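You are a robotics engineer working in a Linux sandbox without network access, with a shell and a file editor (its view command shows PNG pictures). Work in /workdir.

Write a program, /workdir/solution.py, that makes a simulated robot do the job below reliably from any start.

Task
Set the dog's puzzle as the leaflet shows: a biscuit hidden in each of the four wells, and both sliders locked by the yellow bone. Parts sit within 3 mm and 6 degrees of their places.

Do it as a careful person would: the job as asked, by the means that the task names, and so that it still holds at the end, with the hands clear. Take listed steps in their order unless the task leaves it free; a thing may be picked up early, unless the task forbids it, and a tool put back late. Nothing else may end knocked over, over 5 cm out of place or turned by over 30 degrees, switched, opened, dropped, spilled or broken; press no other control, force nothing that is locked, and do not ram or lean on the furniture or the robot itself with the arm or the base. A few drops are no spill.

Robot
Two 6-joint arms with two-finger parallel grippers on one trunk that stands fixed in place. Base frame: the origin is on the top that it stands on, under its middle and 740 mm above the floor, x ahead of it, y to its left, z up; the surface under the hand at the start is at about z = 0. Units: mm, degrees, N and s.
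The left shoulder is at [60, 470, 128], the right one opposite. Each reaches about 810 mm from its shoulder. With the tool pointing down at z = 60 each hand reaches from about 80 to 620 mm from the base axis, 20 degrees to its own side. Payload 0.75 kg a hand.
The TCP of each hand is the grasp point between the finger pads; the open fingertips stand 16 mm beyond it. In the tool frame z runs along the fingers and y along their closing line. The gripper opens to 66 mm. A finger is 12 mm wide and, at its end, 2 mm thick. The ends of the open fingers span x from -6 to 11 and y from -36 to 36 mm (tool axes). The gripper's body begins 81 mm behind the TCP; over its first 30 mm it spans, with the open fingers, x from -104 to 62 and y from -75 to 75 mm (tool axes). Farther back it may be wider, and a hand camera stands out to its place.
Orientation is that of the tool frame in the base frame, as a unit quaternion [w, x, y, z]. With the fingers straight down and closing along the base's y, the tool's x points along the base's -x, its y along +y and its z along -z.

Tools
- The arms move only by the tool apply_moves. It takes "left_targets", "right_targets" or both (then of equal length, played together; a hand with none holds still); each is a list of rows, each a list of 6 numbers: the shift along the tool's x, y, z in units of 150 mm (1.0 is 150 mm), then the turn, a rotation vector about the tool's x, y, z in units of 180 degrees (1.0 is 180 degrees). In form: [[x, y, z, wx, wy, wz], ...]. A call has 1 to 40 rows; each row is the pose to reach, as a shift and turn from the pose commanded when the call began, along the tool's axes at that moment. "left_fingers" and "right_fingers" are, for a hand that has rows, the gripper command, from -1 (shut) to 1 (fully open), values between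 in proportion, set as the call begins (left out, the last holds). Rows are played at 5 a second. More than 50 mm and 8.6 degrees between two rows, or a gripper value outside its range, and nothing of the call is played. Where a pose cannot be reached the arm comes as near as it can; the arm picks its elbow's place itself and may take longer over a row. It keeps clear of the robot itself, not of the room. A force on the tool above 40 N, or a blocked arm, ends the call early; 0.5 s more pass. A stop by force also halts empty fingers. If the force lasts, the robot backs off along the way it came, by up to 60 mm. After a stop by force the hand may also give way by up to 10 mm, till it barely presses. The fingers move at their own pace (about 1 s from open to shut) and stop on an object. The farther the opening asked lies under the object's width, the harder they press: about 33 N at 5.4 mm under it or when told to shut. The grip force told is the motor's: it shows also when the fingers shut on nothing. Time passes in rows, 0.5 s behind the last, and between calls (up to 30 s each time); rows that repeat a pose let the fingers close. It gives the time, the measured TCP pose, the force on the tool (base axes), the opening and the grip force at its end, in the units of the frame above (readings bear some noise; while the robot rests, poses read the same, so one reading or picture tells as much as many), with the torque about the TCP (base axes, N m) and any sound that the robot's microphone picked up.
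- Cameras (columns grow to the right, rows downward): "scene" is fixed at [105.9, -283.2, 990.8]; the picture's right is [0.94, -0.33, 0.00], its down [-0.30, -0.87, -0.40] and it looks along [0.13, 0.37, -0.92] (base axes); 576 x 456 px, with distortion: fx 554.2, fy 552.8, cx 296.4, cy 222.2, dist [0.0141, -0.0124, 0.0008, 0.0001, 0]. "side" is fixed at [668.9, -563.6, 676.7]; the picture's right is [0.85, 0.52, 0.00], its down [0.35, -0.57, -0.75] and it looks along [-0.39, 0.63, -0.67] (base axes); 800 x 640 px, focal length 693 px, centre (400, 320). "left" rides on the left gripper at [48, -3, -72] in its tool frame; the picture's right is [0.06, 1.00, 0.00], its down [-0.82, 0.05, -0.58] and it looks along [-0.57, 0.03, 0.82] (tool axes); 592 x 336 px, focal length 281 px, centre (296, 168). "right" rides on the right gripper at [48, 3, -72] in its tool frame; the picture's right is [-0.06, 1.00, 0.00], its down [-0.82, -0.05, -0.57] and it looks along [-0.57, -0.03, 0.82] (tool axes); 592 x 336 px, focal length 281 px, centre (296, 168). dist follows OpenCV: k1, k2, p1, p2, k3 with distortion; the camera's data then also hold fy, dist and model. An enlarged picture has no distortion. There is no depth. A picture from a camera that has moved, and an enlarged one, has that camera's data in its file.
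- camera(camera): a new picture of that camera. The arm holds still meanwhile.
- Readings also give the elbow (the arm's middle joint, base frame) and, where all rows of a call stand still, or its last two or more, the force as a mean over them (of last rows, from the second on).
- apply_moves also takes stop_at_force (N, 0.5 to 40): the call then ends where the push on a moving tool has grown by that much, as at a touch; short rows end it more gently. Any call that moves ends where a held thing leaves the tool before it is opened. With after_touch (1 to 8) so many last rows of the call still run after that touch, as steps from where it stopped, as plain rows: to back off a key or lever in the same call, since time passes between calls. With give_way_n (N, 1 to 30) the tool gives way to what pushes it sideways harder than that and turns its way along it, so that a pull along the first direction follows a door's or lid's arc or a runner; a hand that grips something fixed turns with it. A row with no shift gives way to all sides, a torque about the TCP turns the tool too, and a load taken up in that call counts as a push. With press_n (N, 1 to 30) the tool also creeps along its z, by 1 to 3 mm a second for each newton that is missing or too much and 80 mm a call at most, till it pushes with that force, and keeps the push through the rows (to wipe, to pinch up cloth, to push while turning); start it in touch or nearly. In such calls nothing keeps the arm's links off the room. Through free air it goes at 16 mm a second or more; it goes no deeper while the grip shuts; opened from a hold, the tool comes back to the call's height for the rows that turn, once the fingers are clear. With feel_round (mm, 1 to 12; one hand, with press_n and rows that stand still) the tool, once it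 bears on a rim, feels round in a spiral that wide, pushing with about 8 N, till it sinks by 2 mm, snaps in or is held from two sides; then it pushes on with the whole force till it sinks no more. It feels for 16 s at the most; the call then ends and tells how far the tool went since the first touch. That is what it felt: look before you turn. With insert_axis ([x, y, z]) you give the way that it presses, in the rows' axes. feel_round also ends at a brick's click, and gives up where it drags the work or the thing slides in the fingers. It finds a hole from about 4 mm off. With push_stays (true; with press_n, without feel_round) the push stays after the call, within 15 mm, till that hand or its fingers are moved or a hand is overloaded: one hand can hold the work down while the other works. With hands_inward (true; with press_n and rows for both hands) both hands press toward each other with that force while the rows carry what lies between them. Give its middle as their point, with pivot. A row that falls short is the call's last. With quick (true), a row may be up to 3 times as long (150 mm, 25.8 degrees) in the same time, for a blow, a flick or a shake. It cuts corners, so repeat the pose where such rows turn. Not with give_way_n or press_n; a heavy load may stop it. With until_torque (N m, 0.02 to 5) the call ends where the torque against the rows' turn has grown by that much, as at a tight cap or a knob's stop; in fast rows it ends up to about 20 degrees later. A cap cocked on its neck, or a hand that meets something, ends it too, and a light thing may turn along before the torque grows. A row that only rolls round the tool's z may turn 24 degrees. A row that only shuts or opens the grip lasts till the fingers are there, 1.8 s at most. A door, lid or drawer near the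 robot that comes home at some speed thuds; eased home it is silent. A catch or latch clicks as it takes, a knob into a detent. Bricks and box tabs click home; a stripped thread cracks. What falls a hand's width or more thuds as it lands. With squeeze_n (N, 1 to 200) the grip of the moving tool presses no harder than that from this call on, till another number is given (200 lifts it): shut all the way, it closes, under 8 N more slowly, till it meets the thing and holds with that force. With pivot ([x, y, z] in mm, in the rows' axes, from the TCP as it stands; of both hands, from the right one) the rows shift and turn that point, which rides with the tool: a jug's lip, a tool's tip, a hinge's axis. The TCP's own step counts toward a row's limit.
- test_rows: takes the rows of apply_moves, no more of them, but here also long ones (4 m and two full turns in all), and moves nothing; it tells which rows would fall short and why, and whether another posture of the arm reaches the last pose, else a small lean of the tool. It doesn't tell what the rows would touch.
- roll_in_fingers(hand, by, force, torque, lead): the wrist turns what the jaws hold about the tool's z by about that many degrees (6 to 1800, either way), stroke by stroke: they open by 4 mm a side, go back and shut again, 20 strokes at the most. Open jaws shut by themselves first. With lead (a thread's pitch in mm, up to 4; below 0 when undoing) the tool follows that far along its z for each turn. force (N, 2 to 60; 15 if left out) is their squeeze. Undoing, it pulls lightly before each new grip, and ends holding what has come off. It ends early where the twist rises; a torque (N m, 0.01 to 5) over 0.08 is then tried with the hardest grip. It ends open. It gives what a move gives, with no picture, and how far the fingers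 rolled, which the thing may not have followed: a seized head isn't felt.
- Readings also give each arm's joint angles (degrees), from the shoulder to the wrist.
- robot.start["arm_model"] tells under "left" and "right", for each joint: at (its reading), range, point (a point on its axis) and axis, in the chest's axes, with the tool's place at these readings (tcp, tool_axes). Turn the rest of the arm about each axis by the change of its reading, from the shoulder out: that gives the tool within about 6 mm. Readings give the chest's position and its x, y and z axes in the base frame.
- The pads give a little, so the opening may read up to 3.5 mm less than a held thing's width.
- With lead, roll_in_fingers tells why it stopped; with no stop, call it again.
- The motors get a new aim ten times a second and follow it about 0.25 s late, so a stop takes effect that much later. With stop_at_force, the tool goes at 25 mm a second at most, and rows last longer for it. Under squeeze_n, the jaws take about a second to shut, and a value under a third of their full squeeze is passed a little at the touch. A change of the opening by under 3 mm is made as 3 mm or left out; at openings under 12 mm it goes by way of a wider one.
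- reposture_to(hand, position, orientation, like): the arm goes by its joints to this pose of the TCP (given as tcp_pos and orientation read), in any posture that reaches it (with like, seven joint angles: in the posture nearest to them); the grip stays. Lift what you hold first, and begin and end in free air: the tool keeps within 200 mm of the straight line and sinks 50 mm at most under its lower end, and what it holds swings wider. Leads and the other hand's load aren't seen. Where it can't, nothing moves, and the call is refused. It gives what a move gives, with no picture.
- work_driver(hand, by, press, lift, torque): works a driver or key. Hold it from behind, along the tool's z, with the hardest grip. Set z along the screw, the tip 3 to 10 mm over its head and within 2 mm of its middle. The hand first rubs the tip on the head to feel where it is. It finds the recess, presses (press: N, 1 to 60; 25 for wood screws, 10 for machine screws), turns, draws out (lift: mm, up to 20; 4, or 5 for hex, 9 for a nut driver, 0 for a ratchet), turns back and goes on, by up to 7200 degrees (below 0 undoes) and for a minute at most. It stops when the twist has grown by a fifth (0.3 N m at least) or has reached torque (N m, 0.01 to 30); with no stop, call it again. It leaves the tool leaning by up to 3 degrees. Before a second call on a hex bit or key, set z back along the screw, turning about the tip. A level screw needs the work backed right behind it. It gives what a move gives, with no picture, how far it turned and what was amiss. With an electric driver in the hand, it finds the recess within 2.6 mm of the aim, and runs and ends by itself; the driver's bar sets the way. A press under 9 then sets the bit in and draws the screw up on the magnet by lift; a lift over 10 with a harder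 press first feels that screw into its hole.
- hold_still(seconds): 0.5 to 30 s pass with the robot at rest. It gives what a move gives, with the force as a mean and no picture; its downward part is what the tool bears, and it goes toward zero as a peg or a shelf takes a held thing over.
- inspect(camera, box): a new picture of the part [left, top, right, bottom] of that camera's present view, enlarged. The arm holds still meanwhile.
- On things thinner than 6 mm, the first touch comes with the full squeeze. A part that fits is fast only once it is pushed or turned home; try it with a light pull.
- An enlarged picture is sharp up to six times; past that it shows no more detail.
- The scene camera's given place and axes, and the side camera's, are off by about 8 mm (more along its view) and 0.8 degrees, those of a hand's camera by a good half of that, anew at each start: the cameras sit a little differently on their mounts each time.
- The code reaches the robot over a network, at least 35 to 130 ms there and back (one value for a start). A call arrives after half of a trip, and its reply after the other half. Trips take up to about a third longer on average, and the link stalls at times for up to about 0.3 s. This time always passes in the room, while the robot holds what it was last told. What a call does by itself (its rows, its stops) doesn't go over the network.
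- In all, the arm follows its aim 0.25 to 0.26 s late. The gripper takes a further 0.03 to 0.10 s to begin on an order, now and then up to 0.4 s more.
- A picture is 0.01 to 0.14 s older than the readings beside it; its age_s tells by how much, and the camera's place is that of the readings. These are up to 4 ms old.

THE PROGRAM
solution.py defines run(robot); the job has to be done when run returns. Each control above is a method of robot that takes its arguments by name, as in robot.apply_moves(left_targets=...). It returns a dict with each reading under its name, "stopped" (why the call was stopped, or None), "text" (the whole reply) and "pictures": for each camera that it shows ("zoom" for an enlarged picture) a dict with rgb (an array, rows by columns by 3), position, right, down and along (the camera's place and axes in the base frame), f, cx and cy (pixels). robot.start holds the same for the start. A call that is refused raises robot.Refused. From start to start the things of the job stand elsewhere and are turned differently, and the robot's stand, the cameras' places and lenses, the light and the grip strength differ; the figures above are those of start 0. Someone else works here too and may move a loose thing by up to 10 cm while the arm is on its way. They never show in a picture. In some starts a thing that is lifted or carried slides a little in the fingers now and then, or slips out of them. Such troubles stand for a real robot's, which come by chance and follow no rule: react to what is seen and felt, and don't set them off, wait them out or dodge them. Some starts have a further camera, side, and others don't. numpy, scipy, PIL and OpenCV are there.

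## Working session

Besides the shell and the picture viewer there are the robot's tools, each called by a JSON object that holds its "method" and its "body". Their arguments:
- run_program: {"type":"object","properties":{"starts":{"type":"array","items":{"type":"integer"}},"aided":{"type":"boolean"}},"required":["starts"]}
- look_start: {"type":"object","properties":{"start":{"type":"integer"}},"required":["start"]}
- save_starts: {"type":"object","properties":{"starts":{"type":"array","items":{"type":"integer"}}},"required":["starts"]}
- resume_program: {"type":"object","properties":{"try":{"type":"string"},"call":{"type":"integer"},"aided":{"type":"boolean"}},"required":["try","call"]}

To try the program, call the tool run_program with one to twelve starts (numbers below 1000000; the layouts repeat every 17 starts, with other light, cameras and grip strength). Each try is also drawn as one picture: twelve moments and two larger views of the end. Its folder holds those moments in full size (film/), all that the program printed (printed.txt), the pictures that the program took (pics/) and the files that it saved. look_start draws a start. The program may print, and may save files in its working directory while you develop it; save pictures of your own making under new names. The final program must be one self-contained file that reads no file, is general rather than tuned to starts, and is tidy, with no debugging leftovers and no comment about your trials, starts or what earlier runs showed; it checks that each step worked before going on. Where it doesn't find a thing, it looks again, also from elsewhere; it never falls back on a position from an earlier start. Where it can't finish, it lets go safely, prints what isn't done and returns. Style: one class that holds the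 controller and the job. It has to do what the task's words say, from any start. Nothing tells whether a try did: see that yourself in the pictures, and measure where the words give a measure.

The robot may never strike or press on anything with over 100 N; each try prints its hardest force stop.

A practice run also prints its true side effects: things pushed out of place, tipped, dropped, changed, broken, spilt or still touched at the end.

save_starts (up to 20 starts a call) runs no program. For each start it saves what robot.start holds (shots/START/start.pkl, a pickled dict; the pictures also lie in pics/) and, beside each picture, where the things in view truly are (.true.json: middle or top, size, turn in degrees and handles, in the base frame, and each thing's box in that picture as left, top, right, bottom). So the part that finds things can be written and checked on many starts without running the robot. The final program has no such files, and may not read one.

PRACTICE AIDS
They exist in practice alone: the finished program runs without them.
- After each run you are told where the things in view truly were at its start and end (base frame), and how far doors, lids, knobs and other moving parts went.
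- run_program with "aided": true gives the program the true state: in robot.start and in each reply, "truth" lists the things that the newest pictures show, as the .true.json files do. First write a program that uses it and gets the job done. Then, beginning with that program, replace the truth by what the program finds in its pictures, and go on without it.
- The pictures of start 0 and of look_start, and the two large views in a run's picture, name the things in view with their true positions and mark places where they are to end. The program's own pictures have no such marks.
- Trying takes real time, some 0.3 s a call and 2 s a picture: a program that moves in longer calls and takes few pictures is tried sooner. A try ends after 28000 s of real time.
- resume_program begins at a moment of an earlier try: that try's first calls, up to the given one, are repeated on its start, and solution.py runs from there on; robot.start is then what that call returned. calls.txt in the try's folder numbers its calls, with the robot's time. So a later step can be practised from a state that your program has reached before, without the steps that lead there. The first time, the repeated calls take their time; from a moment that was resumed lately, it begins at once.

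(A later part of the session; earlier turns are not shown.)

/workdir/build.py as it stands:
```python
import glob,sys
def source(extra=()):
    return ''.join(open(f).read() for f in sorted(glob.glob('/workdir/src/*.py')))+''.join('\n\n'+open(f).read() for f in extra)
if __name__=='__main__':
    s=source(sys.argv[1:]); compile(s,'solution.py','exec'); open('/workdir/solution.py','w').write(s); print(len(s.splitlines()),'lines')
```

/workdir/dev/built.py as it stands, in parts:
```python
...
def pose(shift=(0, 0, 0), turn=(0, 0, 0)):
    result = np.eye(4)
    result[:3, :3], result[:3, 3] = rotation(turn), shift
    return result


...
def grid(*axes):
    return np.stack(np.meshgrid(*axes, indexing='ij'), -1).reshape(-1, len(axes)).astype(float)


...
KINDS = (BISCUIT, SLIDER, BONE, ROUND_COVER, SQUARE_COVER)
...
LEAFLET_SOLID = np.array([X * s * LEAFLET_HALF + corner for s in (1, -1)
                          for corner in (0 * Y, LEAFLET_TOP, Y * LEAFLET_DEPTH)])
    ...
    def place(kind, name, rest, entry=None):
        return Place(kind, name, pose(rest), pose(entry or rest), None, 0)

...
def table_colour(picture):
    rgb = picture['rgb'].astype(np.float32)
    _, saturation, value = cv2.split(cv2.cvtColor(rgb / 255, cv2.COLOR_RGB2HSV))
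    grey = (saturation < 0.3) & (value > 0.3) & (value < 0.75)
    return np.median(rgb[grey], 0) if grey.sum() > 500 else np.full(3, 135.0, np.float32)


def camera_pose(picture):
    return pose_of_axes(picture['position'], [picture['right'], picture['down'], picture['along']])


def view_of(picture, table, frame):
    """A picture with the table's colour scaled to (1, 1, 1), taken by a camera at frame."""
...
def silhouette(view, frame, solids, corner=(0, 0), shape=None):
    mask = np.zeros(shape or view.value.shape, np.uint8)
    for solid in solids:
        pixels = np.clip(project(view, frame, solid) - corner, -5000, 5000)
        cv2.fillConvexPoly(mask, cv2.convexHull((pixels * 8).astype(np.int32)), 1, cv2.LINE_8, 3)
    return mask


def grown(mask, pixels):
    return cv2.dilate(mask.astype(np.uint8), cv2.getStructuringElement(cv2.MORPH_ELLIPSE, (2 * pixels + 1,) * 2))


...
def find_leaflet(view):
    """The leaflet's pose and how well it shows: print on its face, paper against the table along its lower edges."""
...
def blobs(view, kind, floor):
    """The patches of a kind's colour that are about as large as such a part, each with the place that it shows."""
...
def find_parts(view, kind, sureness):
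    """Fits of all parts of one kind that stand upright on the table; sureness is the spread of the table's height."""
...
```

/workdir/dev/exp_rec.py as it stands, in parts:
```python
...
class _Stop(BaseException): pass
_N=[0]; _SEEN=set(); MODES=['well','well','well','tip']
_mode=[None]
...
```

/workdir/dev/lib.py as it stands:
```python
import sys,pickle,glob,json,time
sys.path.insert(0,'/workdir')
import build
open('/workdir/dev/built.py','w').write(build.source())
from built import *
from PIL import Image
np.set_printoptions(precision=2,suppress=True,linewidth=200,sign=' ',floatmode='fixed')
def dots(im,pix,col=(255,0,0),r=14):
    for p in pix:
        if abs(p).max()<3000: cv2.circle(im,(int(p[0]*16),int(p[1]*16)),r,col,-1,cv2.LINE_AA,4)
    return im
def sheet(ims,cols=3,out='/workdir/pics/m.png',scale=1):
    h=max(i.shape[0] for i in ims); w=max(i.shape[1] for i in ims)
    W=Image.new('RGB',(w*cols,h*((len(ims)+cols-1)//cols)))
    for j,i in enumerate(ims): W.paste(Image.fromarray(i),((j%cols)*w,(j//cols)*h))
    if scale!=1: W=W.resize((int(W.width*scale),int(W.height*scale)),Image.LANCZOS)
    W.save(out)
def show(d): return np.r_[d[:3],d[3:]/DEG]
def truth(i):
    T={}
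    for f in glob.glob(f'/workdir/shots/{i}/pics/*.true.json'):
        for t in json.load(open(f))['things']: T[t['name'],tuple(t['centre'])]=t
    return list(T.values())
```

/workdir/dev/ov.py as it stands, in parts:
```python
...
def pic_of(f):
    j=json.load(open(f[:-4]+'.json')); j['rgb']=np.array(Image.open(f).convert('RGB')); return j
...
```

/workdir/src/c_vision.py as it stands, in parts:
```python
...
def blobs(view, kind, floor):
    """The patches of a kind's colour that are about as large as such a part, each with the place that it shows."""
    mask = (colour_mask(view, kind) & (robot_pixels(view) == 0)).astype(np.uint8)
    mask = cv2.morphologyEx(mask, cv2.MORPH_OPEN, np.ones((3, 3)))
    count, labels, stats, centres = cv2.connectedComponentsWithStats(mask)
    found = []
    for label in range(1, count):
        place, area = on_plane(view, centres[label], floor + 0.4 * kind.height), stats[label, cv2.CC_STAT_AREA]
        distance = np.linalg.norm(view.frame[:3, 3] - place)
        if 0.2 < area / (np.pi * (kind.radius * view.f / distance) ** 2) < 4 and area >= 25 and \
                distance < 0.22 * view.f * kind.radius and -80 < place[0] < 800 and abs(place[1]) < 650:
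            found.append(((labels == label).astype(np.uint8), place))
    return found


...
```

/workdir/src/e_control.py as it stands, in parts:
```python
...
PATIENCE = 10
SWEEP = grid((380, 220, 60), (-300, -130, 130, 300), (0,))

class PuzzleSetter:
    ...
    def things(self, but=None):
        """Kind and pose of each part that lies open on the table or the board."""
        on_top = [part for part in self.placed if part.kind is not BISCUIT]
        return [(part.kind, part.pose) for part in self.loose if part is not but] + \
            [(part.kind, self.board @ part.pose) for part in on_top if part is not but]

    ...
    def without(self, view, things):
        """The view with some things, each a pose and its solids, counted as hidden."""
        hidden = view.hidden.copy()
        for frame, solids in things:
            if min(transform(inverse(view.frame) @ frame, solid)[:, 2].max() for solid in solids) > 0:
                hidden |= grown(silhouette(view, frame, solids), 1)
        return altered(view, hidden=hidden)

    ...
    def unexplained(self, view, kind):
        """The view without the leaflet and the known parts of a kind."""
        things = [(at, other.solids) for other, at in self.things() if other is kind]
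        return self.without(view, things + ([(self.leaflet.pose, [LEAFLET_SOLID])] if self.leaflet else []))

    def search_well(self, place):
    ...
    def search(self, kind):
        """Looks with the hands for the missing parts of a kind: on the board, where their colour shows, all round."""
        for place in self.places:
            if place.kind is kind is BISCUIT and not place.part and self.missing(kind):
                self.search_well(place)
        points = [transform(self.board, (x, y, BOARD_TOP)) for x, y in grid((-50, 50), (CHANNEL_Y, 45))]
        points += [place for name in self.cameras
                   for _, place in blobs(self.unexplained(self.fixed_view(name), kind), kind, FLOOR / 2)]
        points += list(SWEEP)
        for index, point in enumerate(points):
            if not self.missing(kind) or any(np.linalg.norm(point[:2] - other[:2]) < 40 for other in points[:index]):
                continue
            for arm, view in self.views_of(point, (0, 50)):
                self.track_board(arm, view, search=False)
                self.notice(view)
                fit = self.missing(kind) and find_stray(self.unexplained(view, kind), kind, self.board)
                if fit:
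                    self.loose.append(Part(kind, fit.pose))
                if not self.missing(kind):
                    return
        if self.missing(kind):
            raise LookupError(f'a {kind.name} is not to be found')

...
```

```bash
cd /workdir; for d in runs/039_*; do echo == $d; grep -E 'NOTE|SETBACK|BISC' $d/trace.txt | grep -v -E 'NOTE search|NOTE centr|NOTE well.*None$' | cut -c1-170; done | head -190
```

```text
== runs/039_start130
  61  100.4 NOTE DROP [-64.4 -46.0 72.8] 0
  64  102.8 SETBACK in check_grip : the biscuit has slipped out 
  72  119.2 NOTE well first slider True true [-1.1 -1.9 0.0] tilt 180 yaw 0
  88  138.5 NOTE FAKE TIP -22
 116  185.2 NOTE FAKE TIP -29
 163  261.9 NOTE DROP [46.4 49.5 57.0] -30
 166  264.3 SETBACK in check_grip : the biscuit has slipped out 
 175  283.7 NOTE well square cover True true [0.4 -0.7 0.0] tilt 180 yaw -0
 180  290.3 BISC [-1.1 -1.9 0.0] tilt 180 yaw 0 | [-0.3 0.3 0.0] tilt 0 yaw -0 | [0.1 -2.1 0.0] tilt 0 yaw -0 | [0.4 -0.7 0.0] tilt 180 yaw -0
== runs/039_start131
  62  107.0 NOTE DROP [56.0 -44.5 73.9] -30
  65  110.3 SETBACK in check_grip : the biscuit has slipped out 
  73  129.6 NOTE well first slider False true [112.6 -0.2 0.0] tilt 0 yaw -0
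  76  132.7 NOTE well second slider True true [1.6 -0.2 0.0] tilt 0 yaw -0
  95  158.7 NOTE DROP [-63.6 -36.3 67.7] -20
  98  161.4 SETBACK in check_grip : the biscuit has slipped out 
 106  179.5 NOTE well first slider False true [1.4 3.5 5.0] tilt 90 yaw -0
 108  179.5 NOTE lay_flat [-54.5 -37.2 22.3] tilt 90 true [0.4 0.7 -0.3] tilt 90 yaw -0
 121  201.4 SETBACK in check_grip : the biscuit has tipped in the fingers 
 125  208.6 NOTE laid
 171  267.0 NOTE FAKE TIP -39
 174  276.2 SETBACK in check_grip : the biscuit has tipped in the fingers 
 223  347.5 NOTE DROP [-51.3 40.4 63.2] -30
 226  350.8 SETBACK in check_grip : the biscuit has slipped out 
 234  368.5 NOTE well round cover True true [0.7 1.6 0.0] tilt 180 yaw -0
 259  400.8 BISC [-0.9 0.7 0.0] tilt 0 yaw 0 | [1.6 -0.2 0.0] tilt 0 yaw -0 | [0.6 0.6 0.0] tilt 180 yaw -0 | [0.1 -0.2 0.0] tilt 0 yaw -0
== runs/039_start132
  55   86.4 NOTE FAKE TIP 42
  55   86.4 SETBACK in carry : the right hand cannot put the biscuit there as it holds it 
 112  172.2 NOTE DROP [-53.2 -35.2 73.0] 0
 115  174.4 SETBACK in check_grip : the biscuit has slipped out 
 123  192.8 NOTE well first slider False true [-0.6 -3.0 5.0] tilt 90 yaw -0
 125  192.8 NOTE lay_flat [-56.5 -42.9 22.3] tilt 90 true [0.4 -0.2 -0.3] tilt 90 yaw -0
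 139  213.9 SETBACK in check_grip : the biscuit has tipped in the fingers 
 143  221.2 NOTE laid
 228  332.8 NOTE FAKE TIP -32
 282  409.2 SETBACK in pick : the biscuit is no longer where it was 
 299  436.5 NOTE FAKE TIP -27
 334  482.5 BISC [-0.8 -0.0 0.0] tilt 180 yaw -0 | [-0.5 -1.3 0.0] tilt 0 yaw 0 | [-0.3 -0.5 0.0] tilt 0 yaw -0 | [-0.1 -0.3 0.0] tilt 0 yaw -0
== runs/039_start133
  59   98.3 NOTE FAKE TIP -42
 104  160.5 NOTE DROP [-60.3 -35.5 55.6] 20
 107  163.5 SETBACK in check_grip : the biscuit has slipped out 
 117  182.9 NOTE well first slider False true [0.4 -0.3 5.0] tilt 90 yaw -0
 119  182.9 NOTE lay_flat [-54.5 -41.8 22.3] tilt 90 true [-0.6 1.5 -0.3] tilt 90 yaw -0
 135  205.4 SETBACK in check_grip : the biscuit has tipped in the fingers 
 140  212.3 NOTE laid
 219  324.9 NOTE DROP [55.9 53.9 55.7] 30
 222  327.0 SETBACK in check_grip : the biscuit has slipped out 
 231  348.2 NOTE well round cover False true [-3.1 -86.3 0.0] tilt 0 yaw 0
 235  359.4 NOTE well square cover True true [-2.1 -2.5 0.0] tilt 0 yaw -0
 254  383.8 NOTE FAKE TIP 22
 257  387.8 SETBACK in check_grip : the biscuit has tipped in the fingers 
 359  531.6 BISC [0.4 -0.3 0.0] tilt 0 yaw 0 | [1.0 1.0 0.0] tilt 0 yaw 0 | [0.7 0.6 0.0] tilt 180 yaw 0 | [1.3 0.4 0.0] tilt 0 yaw -0
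== runs/039_start134
  65  103.0 NOTE DROP [56.3 -49.3 68.8] 0
  68  105.3 SETBACK in check_grip : the biscuit has slipped out 
  79  125.6 NOTE well first slider False true [114.7 -2.3 5.0] tilt 90 yaw 0
  82  129.7 NOTE well second slider False true [3.7 -2.3 5.0] tilt 90 yaw 0
  84  129.7 NOTE lay_flat [58.4 -41.0 22.3] tilt 90 true [0.8 -1.3 -0.3] tilt 90 yaw 0
 101  162.2 SETBACK in check_grip : the biscuit has tipped in the fingers 
 106  169.1 NOTE laid
 153  236.9 NOTE FAKE TIP 39
 153  236.9 SETBACK in carry : the right hand cannot put the biscuit there as it holds it 
 231  330.3 NOTE DROP [-60.0 -42.0 72.8] 0
 234  332.4 SETBACK in check_grip : the biscuit has slipped out 
 242  349.3 NOTE well first slider False true [-0.8 -3.4 5.0] tilt 90 yaw -0
 244  349.3 NOTE lay_flat [-56.0 -43.0 22.3] tilt 90 true [-0.2 -0.3 -0.3] tilt 90 yaw -0
 257  371.8 SETBACK in check_grip : the biscuit has tipped in the fingers 
 262  378.5 NOTE laid
 309  448.2 NOTE FAKE TIP 18
 312  456.8 SETBACK in check_grip : the biscuit has tipped in the fingers 
 400  579.0 BISC [1.1 -0.8 0.0] tilt 0 yaw 0 | [-0.3 -0.2 0.0] tilt 0 yaw 0 | [-0.9 -0.4 0.0] tilt 180 yaw -0 | [1.1 -0.0 0.0] tilt 180 yaw -0
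== runs/039_start135
  63  102.3 NOTE DROP [65.3 -40.2 67.3] -30
  66  104.7 SETBACK in check_grip : the biscuit has slipped out 
  77  127.4 NOTE well first slider False true [110.1 -1.7 0.0] tilt 180 yaw -0
  80  131.7 NOTE well second slider True true [-0.9 -1.7 0.0] tilt 180 yaw -0
  98  157.7 NOTE DROP [-65.5 -37.6 53.8] 0
 101  160.0 SETBACK in check_grip : the biscuit has slipped out 
 110  178.9 NOTE well first slider False true [-1.5 -2.6 5.0] tilt 90 yaw -0
 112  178.9 NOTE lay_flat [-53.4 -42.9 24.0] tilt 68 true [-3.6 0.3 -2.0] tilt 90 yaw -0
 125  204.3 SETBACK in check_grip : the biscuit has tipped in the fingers 
 130  211.3 NOTE laid
 182  288.8 NOTE DROP [-60.7 -34.4 52.1] 20
 185  291.2 SETBACK in check_grip : the biscuit has slipped out 
 194  309.9 NOTE well first slider True true [0.3 1.5 0.0] tilt 180 yaw 0
 286  476.3 NOTE DROP [46.5 42.9 72.9] 30
 289  478.7 SETBACK in check_grip : the biscuit has slipped out 
 297  497.0 NOTE well square cover True true [-1.8 0.0 0.0] tilt 0 yaw -0
 316  522.8 BISC [0.1 -1.3 0.0] tilt 180 yaw 0 | [0.6 -0.4 0.0] tilt 180 yaw -0 | [0.6 -0.3 0.0] tilt 0 yaw -0 | [-1.1 0.7 0.0] tilt 0 yaw -0
== runs/039_start136
  61  102.6 NOTE DROP [-51.4 -32.1 67.1] -20
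  64  105.8 SETBACK in check_grip : the biscuit has slipped out 
  72  127.0 NOTE well first slider True true [-1.2 -2.3 0.0] tilt 0 yaw 0
 111  184.5 NOTE DROP [47.6 -36.4 71.3] 0
 114  187.0 SETBACK in check_grip : the biscuit has slipped out 
 122  204.1 NOTE well second slider False true [0.6 -0.1 5.0] tilt 90 yaw 0
 124  204.1 NOTE lay_flat [55.5 -40.0 22.3] tilt 90 true [0.6 -0.0 -0.3] tilt 90 yaw 0
 139  228.0 SETBACK in check_grip : the biscuit has tipped in the fingers 
 144  235.1 NOTE laid
 213  333.0 NOTE DROP [-57.7 43.1 75.9] 20
 216  335.4 SETBACK in check_grip : the biscuit has slipped out 
 224  354.3 NOTE well round cover True true [3.5 -0.7 0.0] tilt 180 yaw -0
 300  451.6 NOTE DROP [45.3 52.3 70.8] 0
 303  453.9 SETBACK in check_grip : the biscuit has slipped out 
 311  471.3 NOTE well square cover True true [-1.8 1.0 0.0] tilt 180 yaw -0
 334  501.3 BISC [-0.0 -0.4 0.0] tilt 0 yaw 0 | [-0.4 0.0 0.0] tilt 0 yaw 0 | [1.7 1.5 0.0] tilt 180 yaw -0 | [1.0 -1.3 0.0] tilt 180 yaw -0
== runs/039_start137
  49   85.3 SETBACK in pick : the biscuit is no longer where it was 
  57  103.2 NOTE well first slider False true [-38.2 -184.4 -9.0] tilt 0 yaw -0
  60  106.1 NOTE well second slider False true [-149.2 -184.4 -9.0] tilt 0 yaw -0
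  64  115.5 NOTE well round cover False true [-41.7 -270.4 -9.0] tilt 0 yaw -0
  67  118.5 NOTE well square cover False true [-145.7 -270.4 -9.0] tilt 0 yaw -0
  72  121.7 NOTE stray biscuit None true 
  75  126.4 NOTE stray biscuit None true 
  78  130.8 NOTE stray biscuit None true 
  81  135.9 NOTE stray biscuit None true 
  84  140.4 NOTE stray biscuit None true 
  87  145.3 NOTE stray biscuit None true 
  90  149.1 NOTE stray biscuit None true 
  93  153.5 NOTE stray biscuit None true 
  97  162.5 NOTE stray biscuit None true 
 100  166.4 NOTE stray biscuit None true 
 103  170.8 NOTE stray biscuit None true 
 106  174.6 NOTE stray biscuit None true 
 109  178.6 NOTE stray biscuit None true 
 112  182.0 NOTE stray biscuit None true 
 115  185.5 NOTE stray biscuit None true 
 118  189.4 NOTE stray biscuit None true 
 122  197.9 NOTE stray biscuit None true 
 125  201.7 NOTE stray biscuit None true 
 129  207.9 NOTE stray biscuit None true 
 132  211.6 NOTE stray biscuit None true 
 135  215.1 NOTE stray biscuit None true 
 138  218.9 NOTE stray biscuit None true 
 142  229.0 NOTE stray biscuit None true 
 145  233.1 NOTE stray biscuit None true 
 148  238.0 NOTE stray biscuit None true 
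 151  242.3 NOTE stray biscuit None true 
 155  250.5 NOTE stray biscuit None true 
 158  254.0 NOTE stray biscuit ('[-87.0 -221.4 -0.9]', 'tilt 1 share 1.00 match 0.88 hug 1.00') true [0.9 -1.0 0.3] tilt 0 yaw -0
 175  281.6 NOTE DROP [-47.1 -45.1 71.9] 0
 178  284.0 SETBACK in check_grip : the biscuit has slipped out 
 186  301.7 NOTE well first slider True true [1.7 -1.7 0.0] tilt 180 yaw -0
 225  350.4 NOTE DROP [-58.2 39.8 53.4] 20
 228  352.5 SETBACK in check_grip : the biscuit has slipped out 
 237  370.9 NOTE well second slider False true [-110.9 0.7 0.0] tilt 180 yaw -0
 240  373.8 NOTE well round cover False true [-1.2 -3.0 5.0] tilt 90 yaw -0
 242  373.8 NOTE lay_flat [-53.0 43.1 22.3] tilt 90 true [-0.2 -0.1 -0.3] tilt 90 yaw -0
 255  395.0 SETBACK in check_grip : the biscuit has tipped in the fingers 
 260  401.9 NOTE laid
 297  465.2 SETBACK in pick : the biscuit is not where it was 
 304  484.2 NOTE well second slider False true [-110.9 0.7 0.0] tilt 180 yaw -0
 307  486.6 NOTE well square cover False true [-102.4 0.5 0.0] tilt 180 yaw -0
 312  490.0 NOTE stray biscuit ('[306.8 0.7 55.1]', 'tilt 90 share 0.83 match 0.89 hug 0.97') true [1.2 -3.6 -46.0] tilt 180 yaw -0
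 312  490.0 NOTE lay_flat [-55.2 -28.1 55.0] tilt 90 true [-0.2 -11.2 -38.0] tilt 180 yaw -0
 324  509.0 SETBACK in lay_flat : the fingers missed the biscuit 
 332  526.4 NOTE well second slider False true [-110.9 0.7 0.0] tilt 180 yaw -0
 335  529.0 NOTE well square cover False true [-102.4 0.5 0.0] tilt 180 yaw -0
 340  532.3 NOTE stray biscuit ('[306.8 1.9 36.3]', 'tilt 15 share 0.77 match 0.86 hug 0.82') true [0.8 -4.5 -27.1] tilt 180 yaw -0
 343  537.1 SETBACK in pick : the biscuit is no longer where it was 
 350  552.2 NOTE well second slider False true [-110.9 0.7 0.0] tilt 180 yaw -0
 353  554.8 NOTE well square cover False true [-102.4 0.5 0.0] tilt 180 yaw -0
 358  558.1 NOTE stray biscuit ('[307.3 1.8 35.9]', 'tilt 15 share 0.78 match 0.87 hug 0.86') true [0.8 -4.5 -26.8] tilt 180 yaw -0
 361  562.9 SETBACK in pick : the biscuit is no longer where it was 
 368  578.1 NOTE well second slider False true [-110.9 0.7 0.0] tilt 180 yaw -0
 371  580.5 NOTE well square cover False true [-102.4 0.5 0.0] tilt 180 yaw -0
 376  583.8 NOTE stray biscuit ('[306.8 1.1 32.9]', 'tilt 16 share 0.75 match 0.87 hug 0.85') true [1.1 -4.0 -24.1] tilt 180 yaw -0
 381  595.0 SETBACK in pick : the biscuit is no longer where it was 
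 389  612.4 NOTE well second slider False true [-110.9 0.7 0.0] tilt 180 yaw -0
 392  614.9 NOTE well square cover False true [-102.4 0.5 0.0] tilt 180 yaw -0
 397  618.2 NOTE stray biscuit ('[306.9 0.9 33.1]', 'tilt 16 share 0.74 match 0.88 hug 0.85') true [1.2 -3.7 -23.9] tilt 180 yaw -0
 400  626.9 SETBACK in pick : the biscuit is no longer where it was 
 407  643.5 NOTE well second slider False true [-110.9 0.7 0.0] tilt 180 yaw -0
 410  646.0 NOTE well square cover False true [-102.4 0.5 0.0] tilt 180 yaw -0
 415  649.3 NOTE stray biscuit ('[306.9 0.8 54.9]', 'tilt 90 share 0.84 match 0.89 hug 0.95') true [1.0 -3.5 -45.8] tilt 180 yaw -0
 415  649.3 NOTE lay_flat [-55.0 -28.3 54.8] tilt 90 true [-0.4 -11.1 -37.8] tilt 180 yaw -0
 423  665.1 SETBACK in lay_flat : the fingers missed the biscuit 
 431  685.1 NOTE well second slider False true [-110.9 0.7 0.0] tilt 180 yaw -0
 434  687.6 NOTE well square cover False true [-102.4 0.5 0.0] tilt 180 yaw -0
 463  746.9 NOTE DROP [57.8 -48.7 51.2] 30
 466  749.2 SETBACK in check_grip : the biscuit has slipped out 
 476  767.9 NOTE well second slider True true [1.5 0.3 0.0] tilt 0 yaw -0
 501  803.5 SETBACK in pick : the biscuit is not where it was 
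 508  818.3 NOTE well square cover False true [3.8 -86.5 0.0] tilt 0 yaw 0
 513  821.6 NOTE stray biscuit ('[306.9 1.2 32.7]', 'tilt 16 share 0.74 match 0.87 hug 0.81') true [0.8 -3.9 -23.7] tilt 180 yaw -0
 516  826.1 SETBACK in pick : the biscuit is no longer where it was 
 523  840.9 NOTE well square cover False true [3.8 -86.5 0.0] tilt 0 yaw 0
```

```bash
cd /workdir; sed -n '1,60p' runs/039_start137/trace.txt | grep -v -E '^ *[0-9]+ +[0-9.]+ {5,}' | cut -c1-200; ls runs/039_start137/pics | grep -E 'scene|side' | grep png | head -12
```

```text
  12   11.9  mount share 1.00
  24   23.8  mount share 1.00
  28   26.6 SURVEY board [363.5 57.1 11.9] leaflet [-79.0 51.0 90.0 1.2] ['bi[15 -197]', 'bi[9 -139]', 'bi[263 -244]', 'bi[319 -181]', 'sl[119 -147]', 'sq[389 -187]', 'sl[92 314]', 'bo[208 283]', 'ro[
  30   38.0   sighting left share 0.97 n 503
  32   41.8   sighting left share 0.97 n 490
  34   45.7   sighting left share 0.99 n 445
  37   54.9   sighting right share 0.97 n 360
  39   58.8   sighting right share 0.99 n 514
  41   62.8   sighting right share 0.98 n 603
  41   62.8 CAL left [-1.0 -0.0 -0.2 3.1 -0.3 1.6] [0.3 -0.0 -0.0 0.2 0.1 -0.0]
  41   62.8 CAL right [-1.3 0.1 -0.0 3.4 -1.6 -0.6] [1.4 0.1 0.0 -0.2 0.0 0.0]
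  44   69.7 SURVEY board [354.8 47.3 12.0] leaflet [-85.0 39.0 90.0 1.2] ['bi[6 -208]', 'bi[1 -149]', 'bi[255 -254]', 'bi[311 -191]', 'sl[111 -157]', 'sq[381 -197]', 'sl[82 304]', 'bo[199 274]', 'ro[1
  44   69.7 PLAN biscuit right [6 -208] -> [-56 -40]  yaw 90 lean 10 cost 2.8
  49   85.3 SETBACK in pick : the biscuit is no longer where it was 
  54   93.1 SURVEY board [354.8 47.3 12.0] leaflet [-85.0 39.0 90.0 1.2] ['bi[1 -149]', 'bi[255 -254]', 'bi[311 -191]', 'sl[111 -158]', 'sq[381 -197]', 'sl[82 304]', 'bo[199 274]', 'ro[152 90]']
  54   93.1 NOTE search biscuit
  57  103.2   INSPECT biscuit False share 0.15 n 6 hug 0.00 afloat 0 [0.4 0.9 -0.0 0.0 -0.0 -0.0] true [-38.2 -184.4 -9.0] tilt 0 yaw -0
  57  103.2 NOTE well first slider False true [-38.2 -184.4 -9.0] tilt 0 yaw -0
  60  106.1   INSPECT biscuit False share 0.14 n 4 hug 0.00 afloat 0 [1.9 -3.7 -0.0 0.0 0.0 0.0] true [-149.2 -184.4 -9.0] tilt 0 yaw -0
  60  106.1 NOTE well second slider False true [-149.2 -184.4 -9.0] tilt 0 yaw -0
  64  115.5   INSPECT biscuit False share 0.60 n 24 hug 0.00 afloat 0 [-1.6 0.5 0.0 -0.0 -0.0 -0.0] true [-41.7 -270.4 -9.0] tilt 0 yaw -0
  64  115.5 NOTE well round cover False true [-41.7 -270.4 -9.0] tilt 0 yaw -0
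  67  118.5   INSPECT biscuit False share 0.62 n 25 hug 0.00 afloat 0 [-1.1 -0.2 0.0 -0.0 -0.0 0.0] true [-145.7 -270.4 -9.0] tilt 0 yaw -0
  67  118.5 NOTE well square cover False true [-145.7 -270.4 -9.0] tilt 0 yaw -0
000_scene.png
000_side.png
031_side.png
032_scene.png
052_side.png
053_scene.png
064_side.png
065_scene.png
082_scene.png
083_side.png
210_side.png
211_scene.png
```

View /workdir/runs/039_start137/film.png

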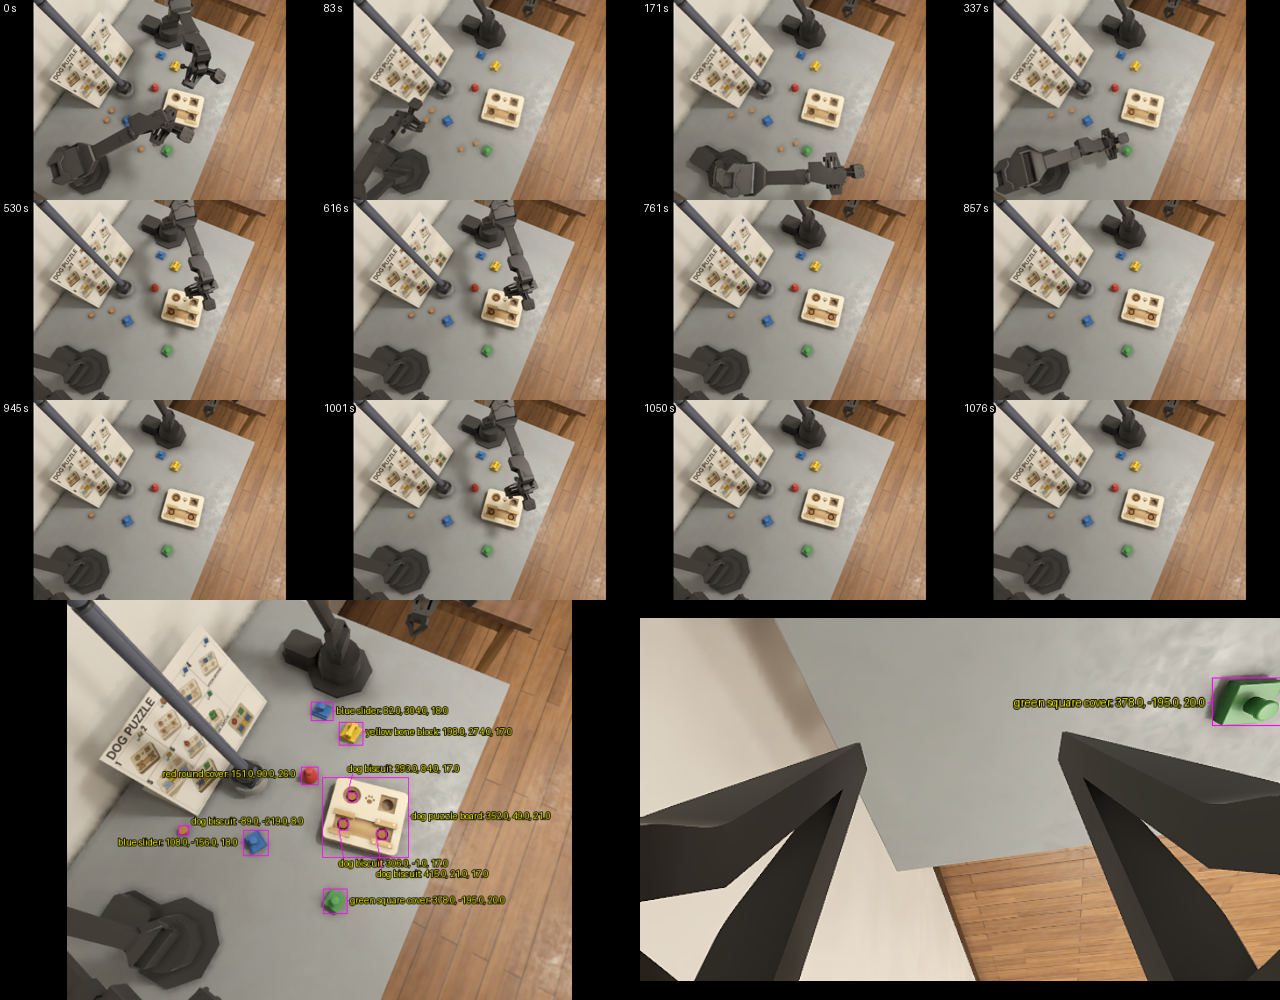

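```bash
cd /workdir; python3 - <<'E'
p='src/e_control.py'; s=open(p).read()
s=s.replace('''        things = [(at, other.solids) for other, at in self.things() if other is kind]
        return self.without(view, things + ([(self.leaflet.pose, [LEAFLET_SOLID])] if self.leaflet else []))
''','''        things = [(part.pose, kind.solids) for part in self.loose if part.kind is kind]
        things += [(self.board @ part.pose, kind.solids) for part in self.placed if part.kind is kind]
        return self.without(view, things + ([(self.leaflet.pose, [LEAFLET_SOLID])] if self.leaflet else []))
''')
s=s.replace('''        points += list(SWEEP)
''','''        points = np.roll(np.vstack([points, SWEEP]), -max(0, self.setbacks - 3), axis=0)
''')
s=s.replace('''        """Looks with the hands for the missing parts of a kind: on the board, where their colour shows, all round."""
''','''        """Looks with the hands for the missing parts of a kind: on the board, where their colour shows, all round.

        After repeated setbacks it begins farther on, lest the same false find end it each time.
        """
''')
s=s.replace('SWEEP = grid((380, 220, 60), ','SWEEP = grid((380, 220, 60, -80, 520), ')
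open(p,'w').write(s)
p='src/c_vision.py'; s=open(p).read()
s=s.replace('-80 < place[0] < 800','-220 < place[0] < 800')
open(p,'w').write(s)
E
cat dev/t_survey.py; ls shots | wc -l
```

```text
from lib import *
NAME={'dog biscuit':'biscuit','blue slider':'slider','yellow bone block':'bone','red round cover':'round cover','green square cover':'square cover'}
ims=[]
for i in range(17):
  s=pickle.load(open(f'shots/{i}/start.pkl','rb')); T=truth(i)
  for c in sys.argv[1:]:
    p=s['pictures'][c]; v=view_of(p,table_colour(p),camera_pose(p)); im=p['rgb'].copy(); t0=time.time()
    b=[t for t in T if 'board' in t['name']][0]; B=pose((*b['centre'][:2],0),Z*b['yaw']*DEG)
    f=find_board(v,np.array([280,0.]),400,spread_of(30,15,1,5)); t1=time.time()
    if f: v.frame=B@inverse(f.pose)@v.frame; print(i,c,show(difference(B,f.pose)),round(f.share,2),f.count,end=' ')
    else: print(i,c,'no board',end=' ')
    L=find_leaflet(v); t2=time.time(); l=[t for t in T if t['name']=='leaflet']
    print('leaflet',round(float(L.score),2),show(difference(pose((*l[0]['centre'][:2],0),Z*l[0]['yaw']*DEG)@pose(-Y*96.5),L.pose))[[0,1,5]] if l else L.pose[:2,3])
    C=LEAFLET_SOLID[[0,1,4,3,0]]; dots(im,project(v,L.pose,np.vstack([np.linspace(a,b,30) for a,b in zip(C,C[1:])])))
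    v.hidden=grown(silhouette(v,B,[BOARD_SOLID])|silhouette(v,L.pose,[LEAFLET_SOLID]),1); o=''
    for n,k in [(k.name,k) for k in KINDS]:
        for f in find_parts(v,k,0,4):
            dots(im,solid_outline(v,f.pose,k.solids)[1],(255,255,255),8)
            t=min([t for t in T if NAME.get(t['name'])==n],key=lambda t:np.linalg.norm(f.pose[:2,3]-t['centre'][:2]))
            o+=' %s %.0fmm %.0f° %.2f/%.2f;'%(n[:2],np.linalg.norm(f.pose[:2,3]-t['centre'][:2]),wrapped(heading(f.pose)-t['yaw']*DEG,k.period or .001)/DEG,f.match,f.share)
    print('   ',o,'t %.1f %.1f %.1f'%(t1-t0,t2-t1,time.time()-t2)); ims.append(im)
sheet(ims[:9]); sheet(ims[9:],out='pics/m2.png')
17
```

```bash
cd /workdir/dev; cat > t_back.py <<'E'
from ov import *
for d in sorted(sum((glob.glob(f'/workdir/runs/{a}_start*') for a in sys.argv[1:]),[])):
    run=d.split('/')[-1]; out=[]
    for name in ('scene','side'):
        fs=sorted(glob.glob(f'{d}/pics/*_{name}.png'))
        if len(fs)<3: continue
        p=pic_of(fs[2]); v=view_of(p,table_colour(pic_of(fs[0])),camera_pose(p)); L=find_leaflet(v)
        hide=grown(silhouette(v,L.pose,[LEAFLET_SOLID]),1) if L.score>.65 else v.hidden
        if name=='scene' or L.score>.65: keep=L
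        v.hidden=grown(silhouette(v,keep.pose,[LEAFLET_SOLID]),1)
        for k in KINDS:
            out+=[(name,k.name,'blob',np.round(pl[:2])) for _,pl in blobs(v,k,0) if pl[0]<-70]
            out+=[(name,k.name,'PART',np.round(f.pose[:2,3])) for f in find_parts(v,k,4) if f.pose[0,3]<-70]
    if out: print(run,out)
E
export OMP_NUM_THREADS=1; python3 t_back.py 034 035 > /tmp/a.txt 2>&1 & sleep 1; python3 t_back.py 036 039 > /tmp/b.txt 2>&1; wait; cat /tmp/a.txt /tmp/b.txt | cut -c1-400
```

```text
034_start101 [('side', 'biscuit', 'blob', array([-100.00,   -9.00]))]
034_start106 [('side', 'biscuit', 'blob', array([-98.00, 279.00]))]
034_start111 [('scene', 'slider', 'blob', array([-148.00,  126.00]))]
034_start97 [('scene', 'biscuit', 'blob', array([-147.00, -327.00])), ('scene', 'biscuit', 'blob', array([-115.00, -216.00])), ('scene', 'biscuit', 'blob', array([-153.00, -276.00]))]
034_start98 [('side', 'biscuit', 'blob', array([-106.00, -391.00])), ('side', 'biscuit', 'blob', array([-170.00,   76.00])), ('side', 'biscuit', 'blob', array([-109.00,  127.00])), ('side', 'biscuit', 'blob', array([-115.00,  168.00])), ('side', 'biscuit', 'blob', array([-208.00,  112.00])), ('side', 'biscuit', 'blob', array([-185.00,  175.00])), ('side', 'biscuit', 'blob', array([-124.00,  220.00
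035_start0 [('side', 'biscuit', 'blob', array([-98.00, 130.00]))]
035_start12 [('scene', 'biscuit', 'blob', array([-109.00, -236.00])), ('scene', 'biscuit', 'blob', array([-142.00, -347.00])), ('scene', 'biscuit', 'blob', array([-147.00, -299.00])), ('scene', 'biscuit', 'blob', array([-172.00, -320.00]))]
035_start3 [('scene', 'biscuit', 'blob', array([-167.00, -187.00])), ('scene', 'biscuit', 'blob', array([-169.00, -233.00])), ('scene', 'biscuit', 'blob', array([-182.00, -142.00])), ('scene', 'biscuit', 'blob', array([-213.00, -204.00]))]
035_start4 [('scene', 'biscuit', 'blob', array([-108.00, -546.00])), ('scene', 'biscuit', 'blob', array([ -77.00, -380.00]))]
035_start7 [('scene', 'biscuit', 'blob', array([-137.00,  363.00])), ('side', 'biscuit', 'blob', array([-140.00, -380.00])), ('side', 'biscuit', 'blob', array([-179.00, -436.00])), ('side', 'biscuit', 'PART', array([-181.00, -440.00]))]
036_start124 [('scene', 'biscuit', 'blob', array([-134.00, -571.00])), ('scene', 'biscuit', 'blob', array([-185.00, -504.00])), ('scene', 'biscuit', 'blob', array([-177.00, -456.00])), ('scene', 'biscuit', 'blob', array([-192.00, -366.00])), ('scene', 'biscuit', 'blob', array([-108.00,  537.00]))]
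036_start125 [('scene', 'biscuit', 'blob', array([ -88.00, -274.00])), ('scene', 'biscuit', 'blob', array([-111.00, -326.00])), ('scene', 'biscuit', 'blob', array([-105.00, -376.00])), ('side', 'biscuit', 'blob', array([ -96.00, -372.00])), ('side', 'biscuit', 'blob', array([-216.00,  117.00])), ('side', 'biscuit', 'blob', array([-204.00,  205.00])), ('side', 'biscuit', 'blob', array([-183.00,  26
036_start127 [('scene', 'biscuit', 'blob', array([-141.00, -593.00])), ('scene', 'biscuit', 'blob', array([-101.00, -592.00]))]
036_start128 [('scene', 'biscuit', 'blob', array([ -79.00, -364.00])), ('scene', 'biscuit', 'blob', array([ -74.00, -200.00])), ('scene', 'biscuit', 'blob', array([ -83.00, -185.00])), ('scene', 'biscuit', 'blob', array([-111.00, -297.00])), ('scene', 'biscuit', 'blob', array([-113.00, -248.00]))]
039_start131 [('scene', 'biscuit', 'blob', array([-128.00, -345.00])), ('scene', 'biscuit', 'blob', array([-112.00,   36.00])), ('scene', 'biscuit', 'blob', array([-172.00, -284.00])), ('scene', 'biscuit', 'blob', array([-199.00, -331.00])), ('scene', 'biscuit', 'blob', array([-191.00, -234.00])), ('scene', 'biscuit', 'blob', array([-178.00, -133.00])), ('scene', 'biscuit', 'blob', array([-203.00,
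039_start136 [('scene', 'biscuit', 'blob', array([-104.00,  -44.00]))]
```

```bash
cd /workdir; sed -i "s/MODES=\['well','well','well','tip'\]/MODES=['any']/" dev/exp_rec.py; python3 build.py dev/debug.py dev/exp_rec.py; awk 'length>120' src/*.py
```

```text
2042 lines
```

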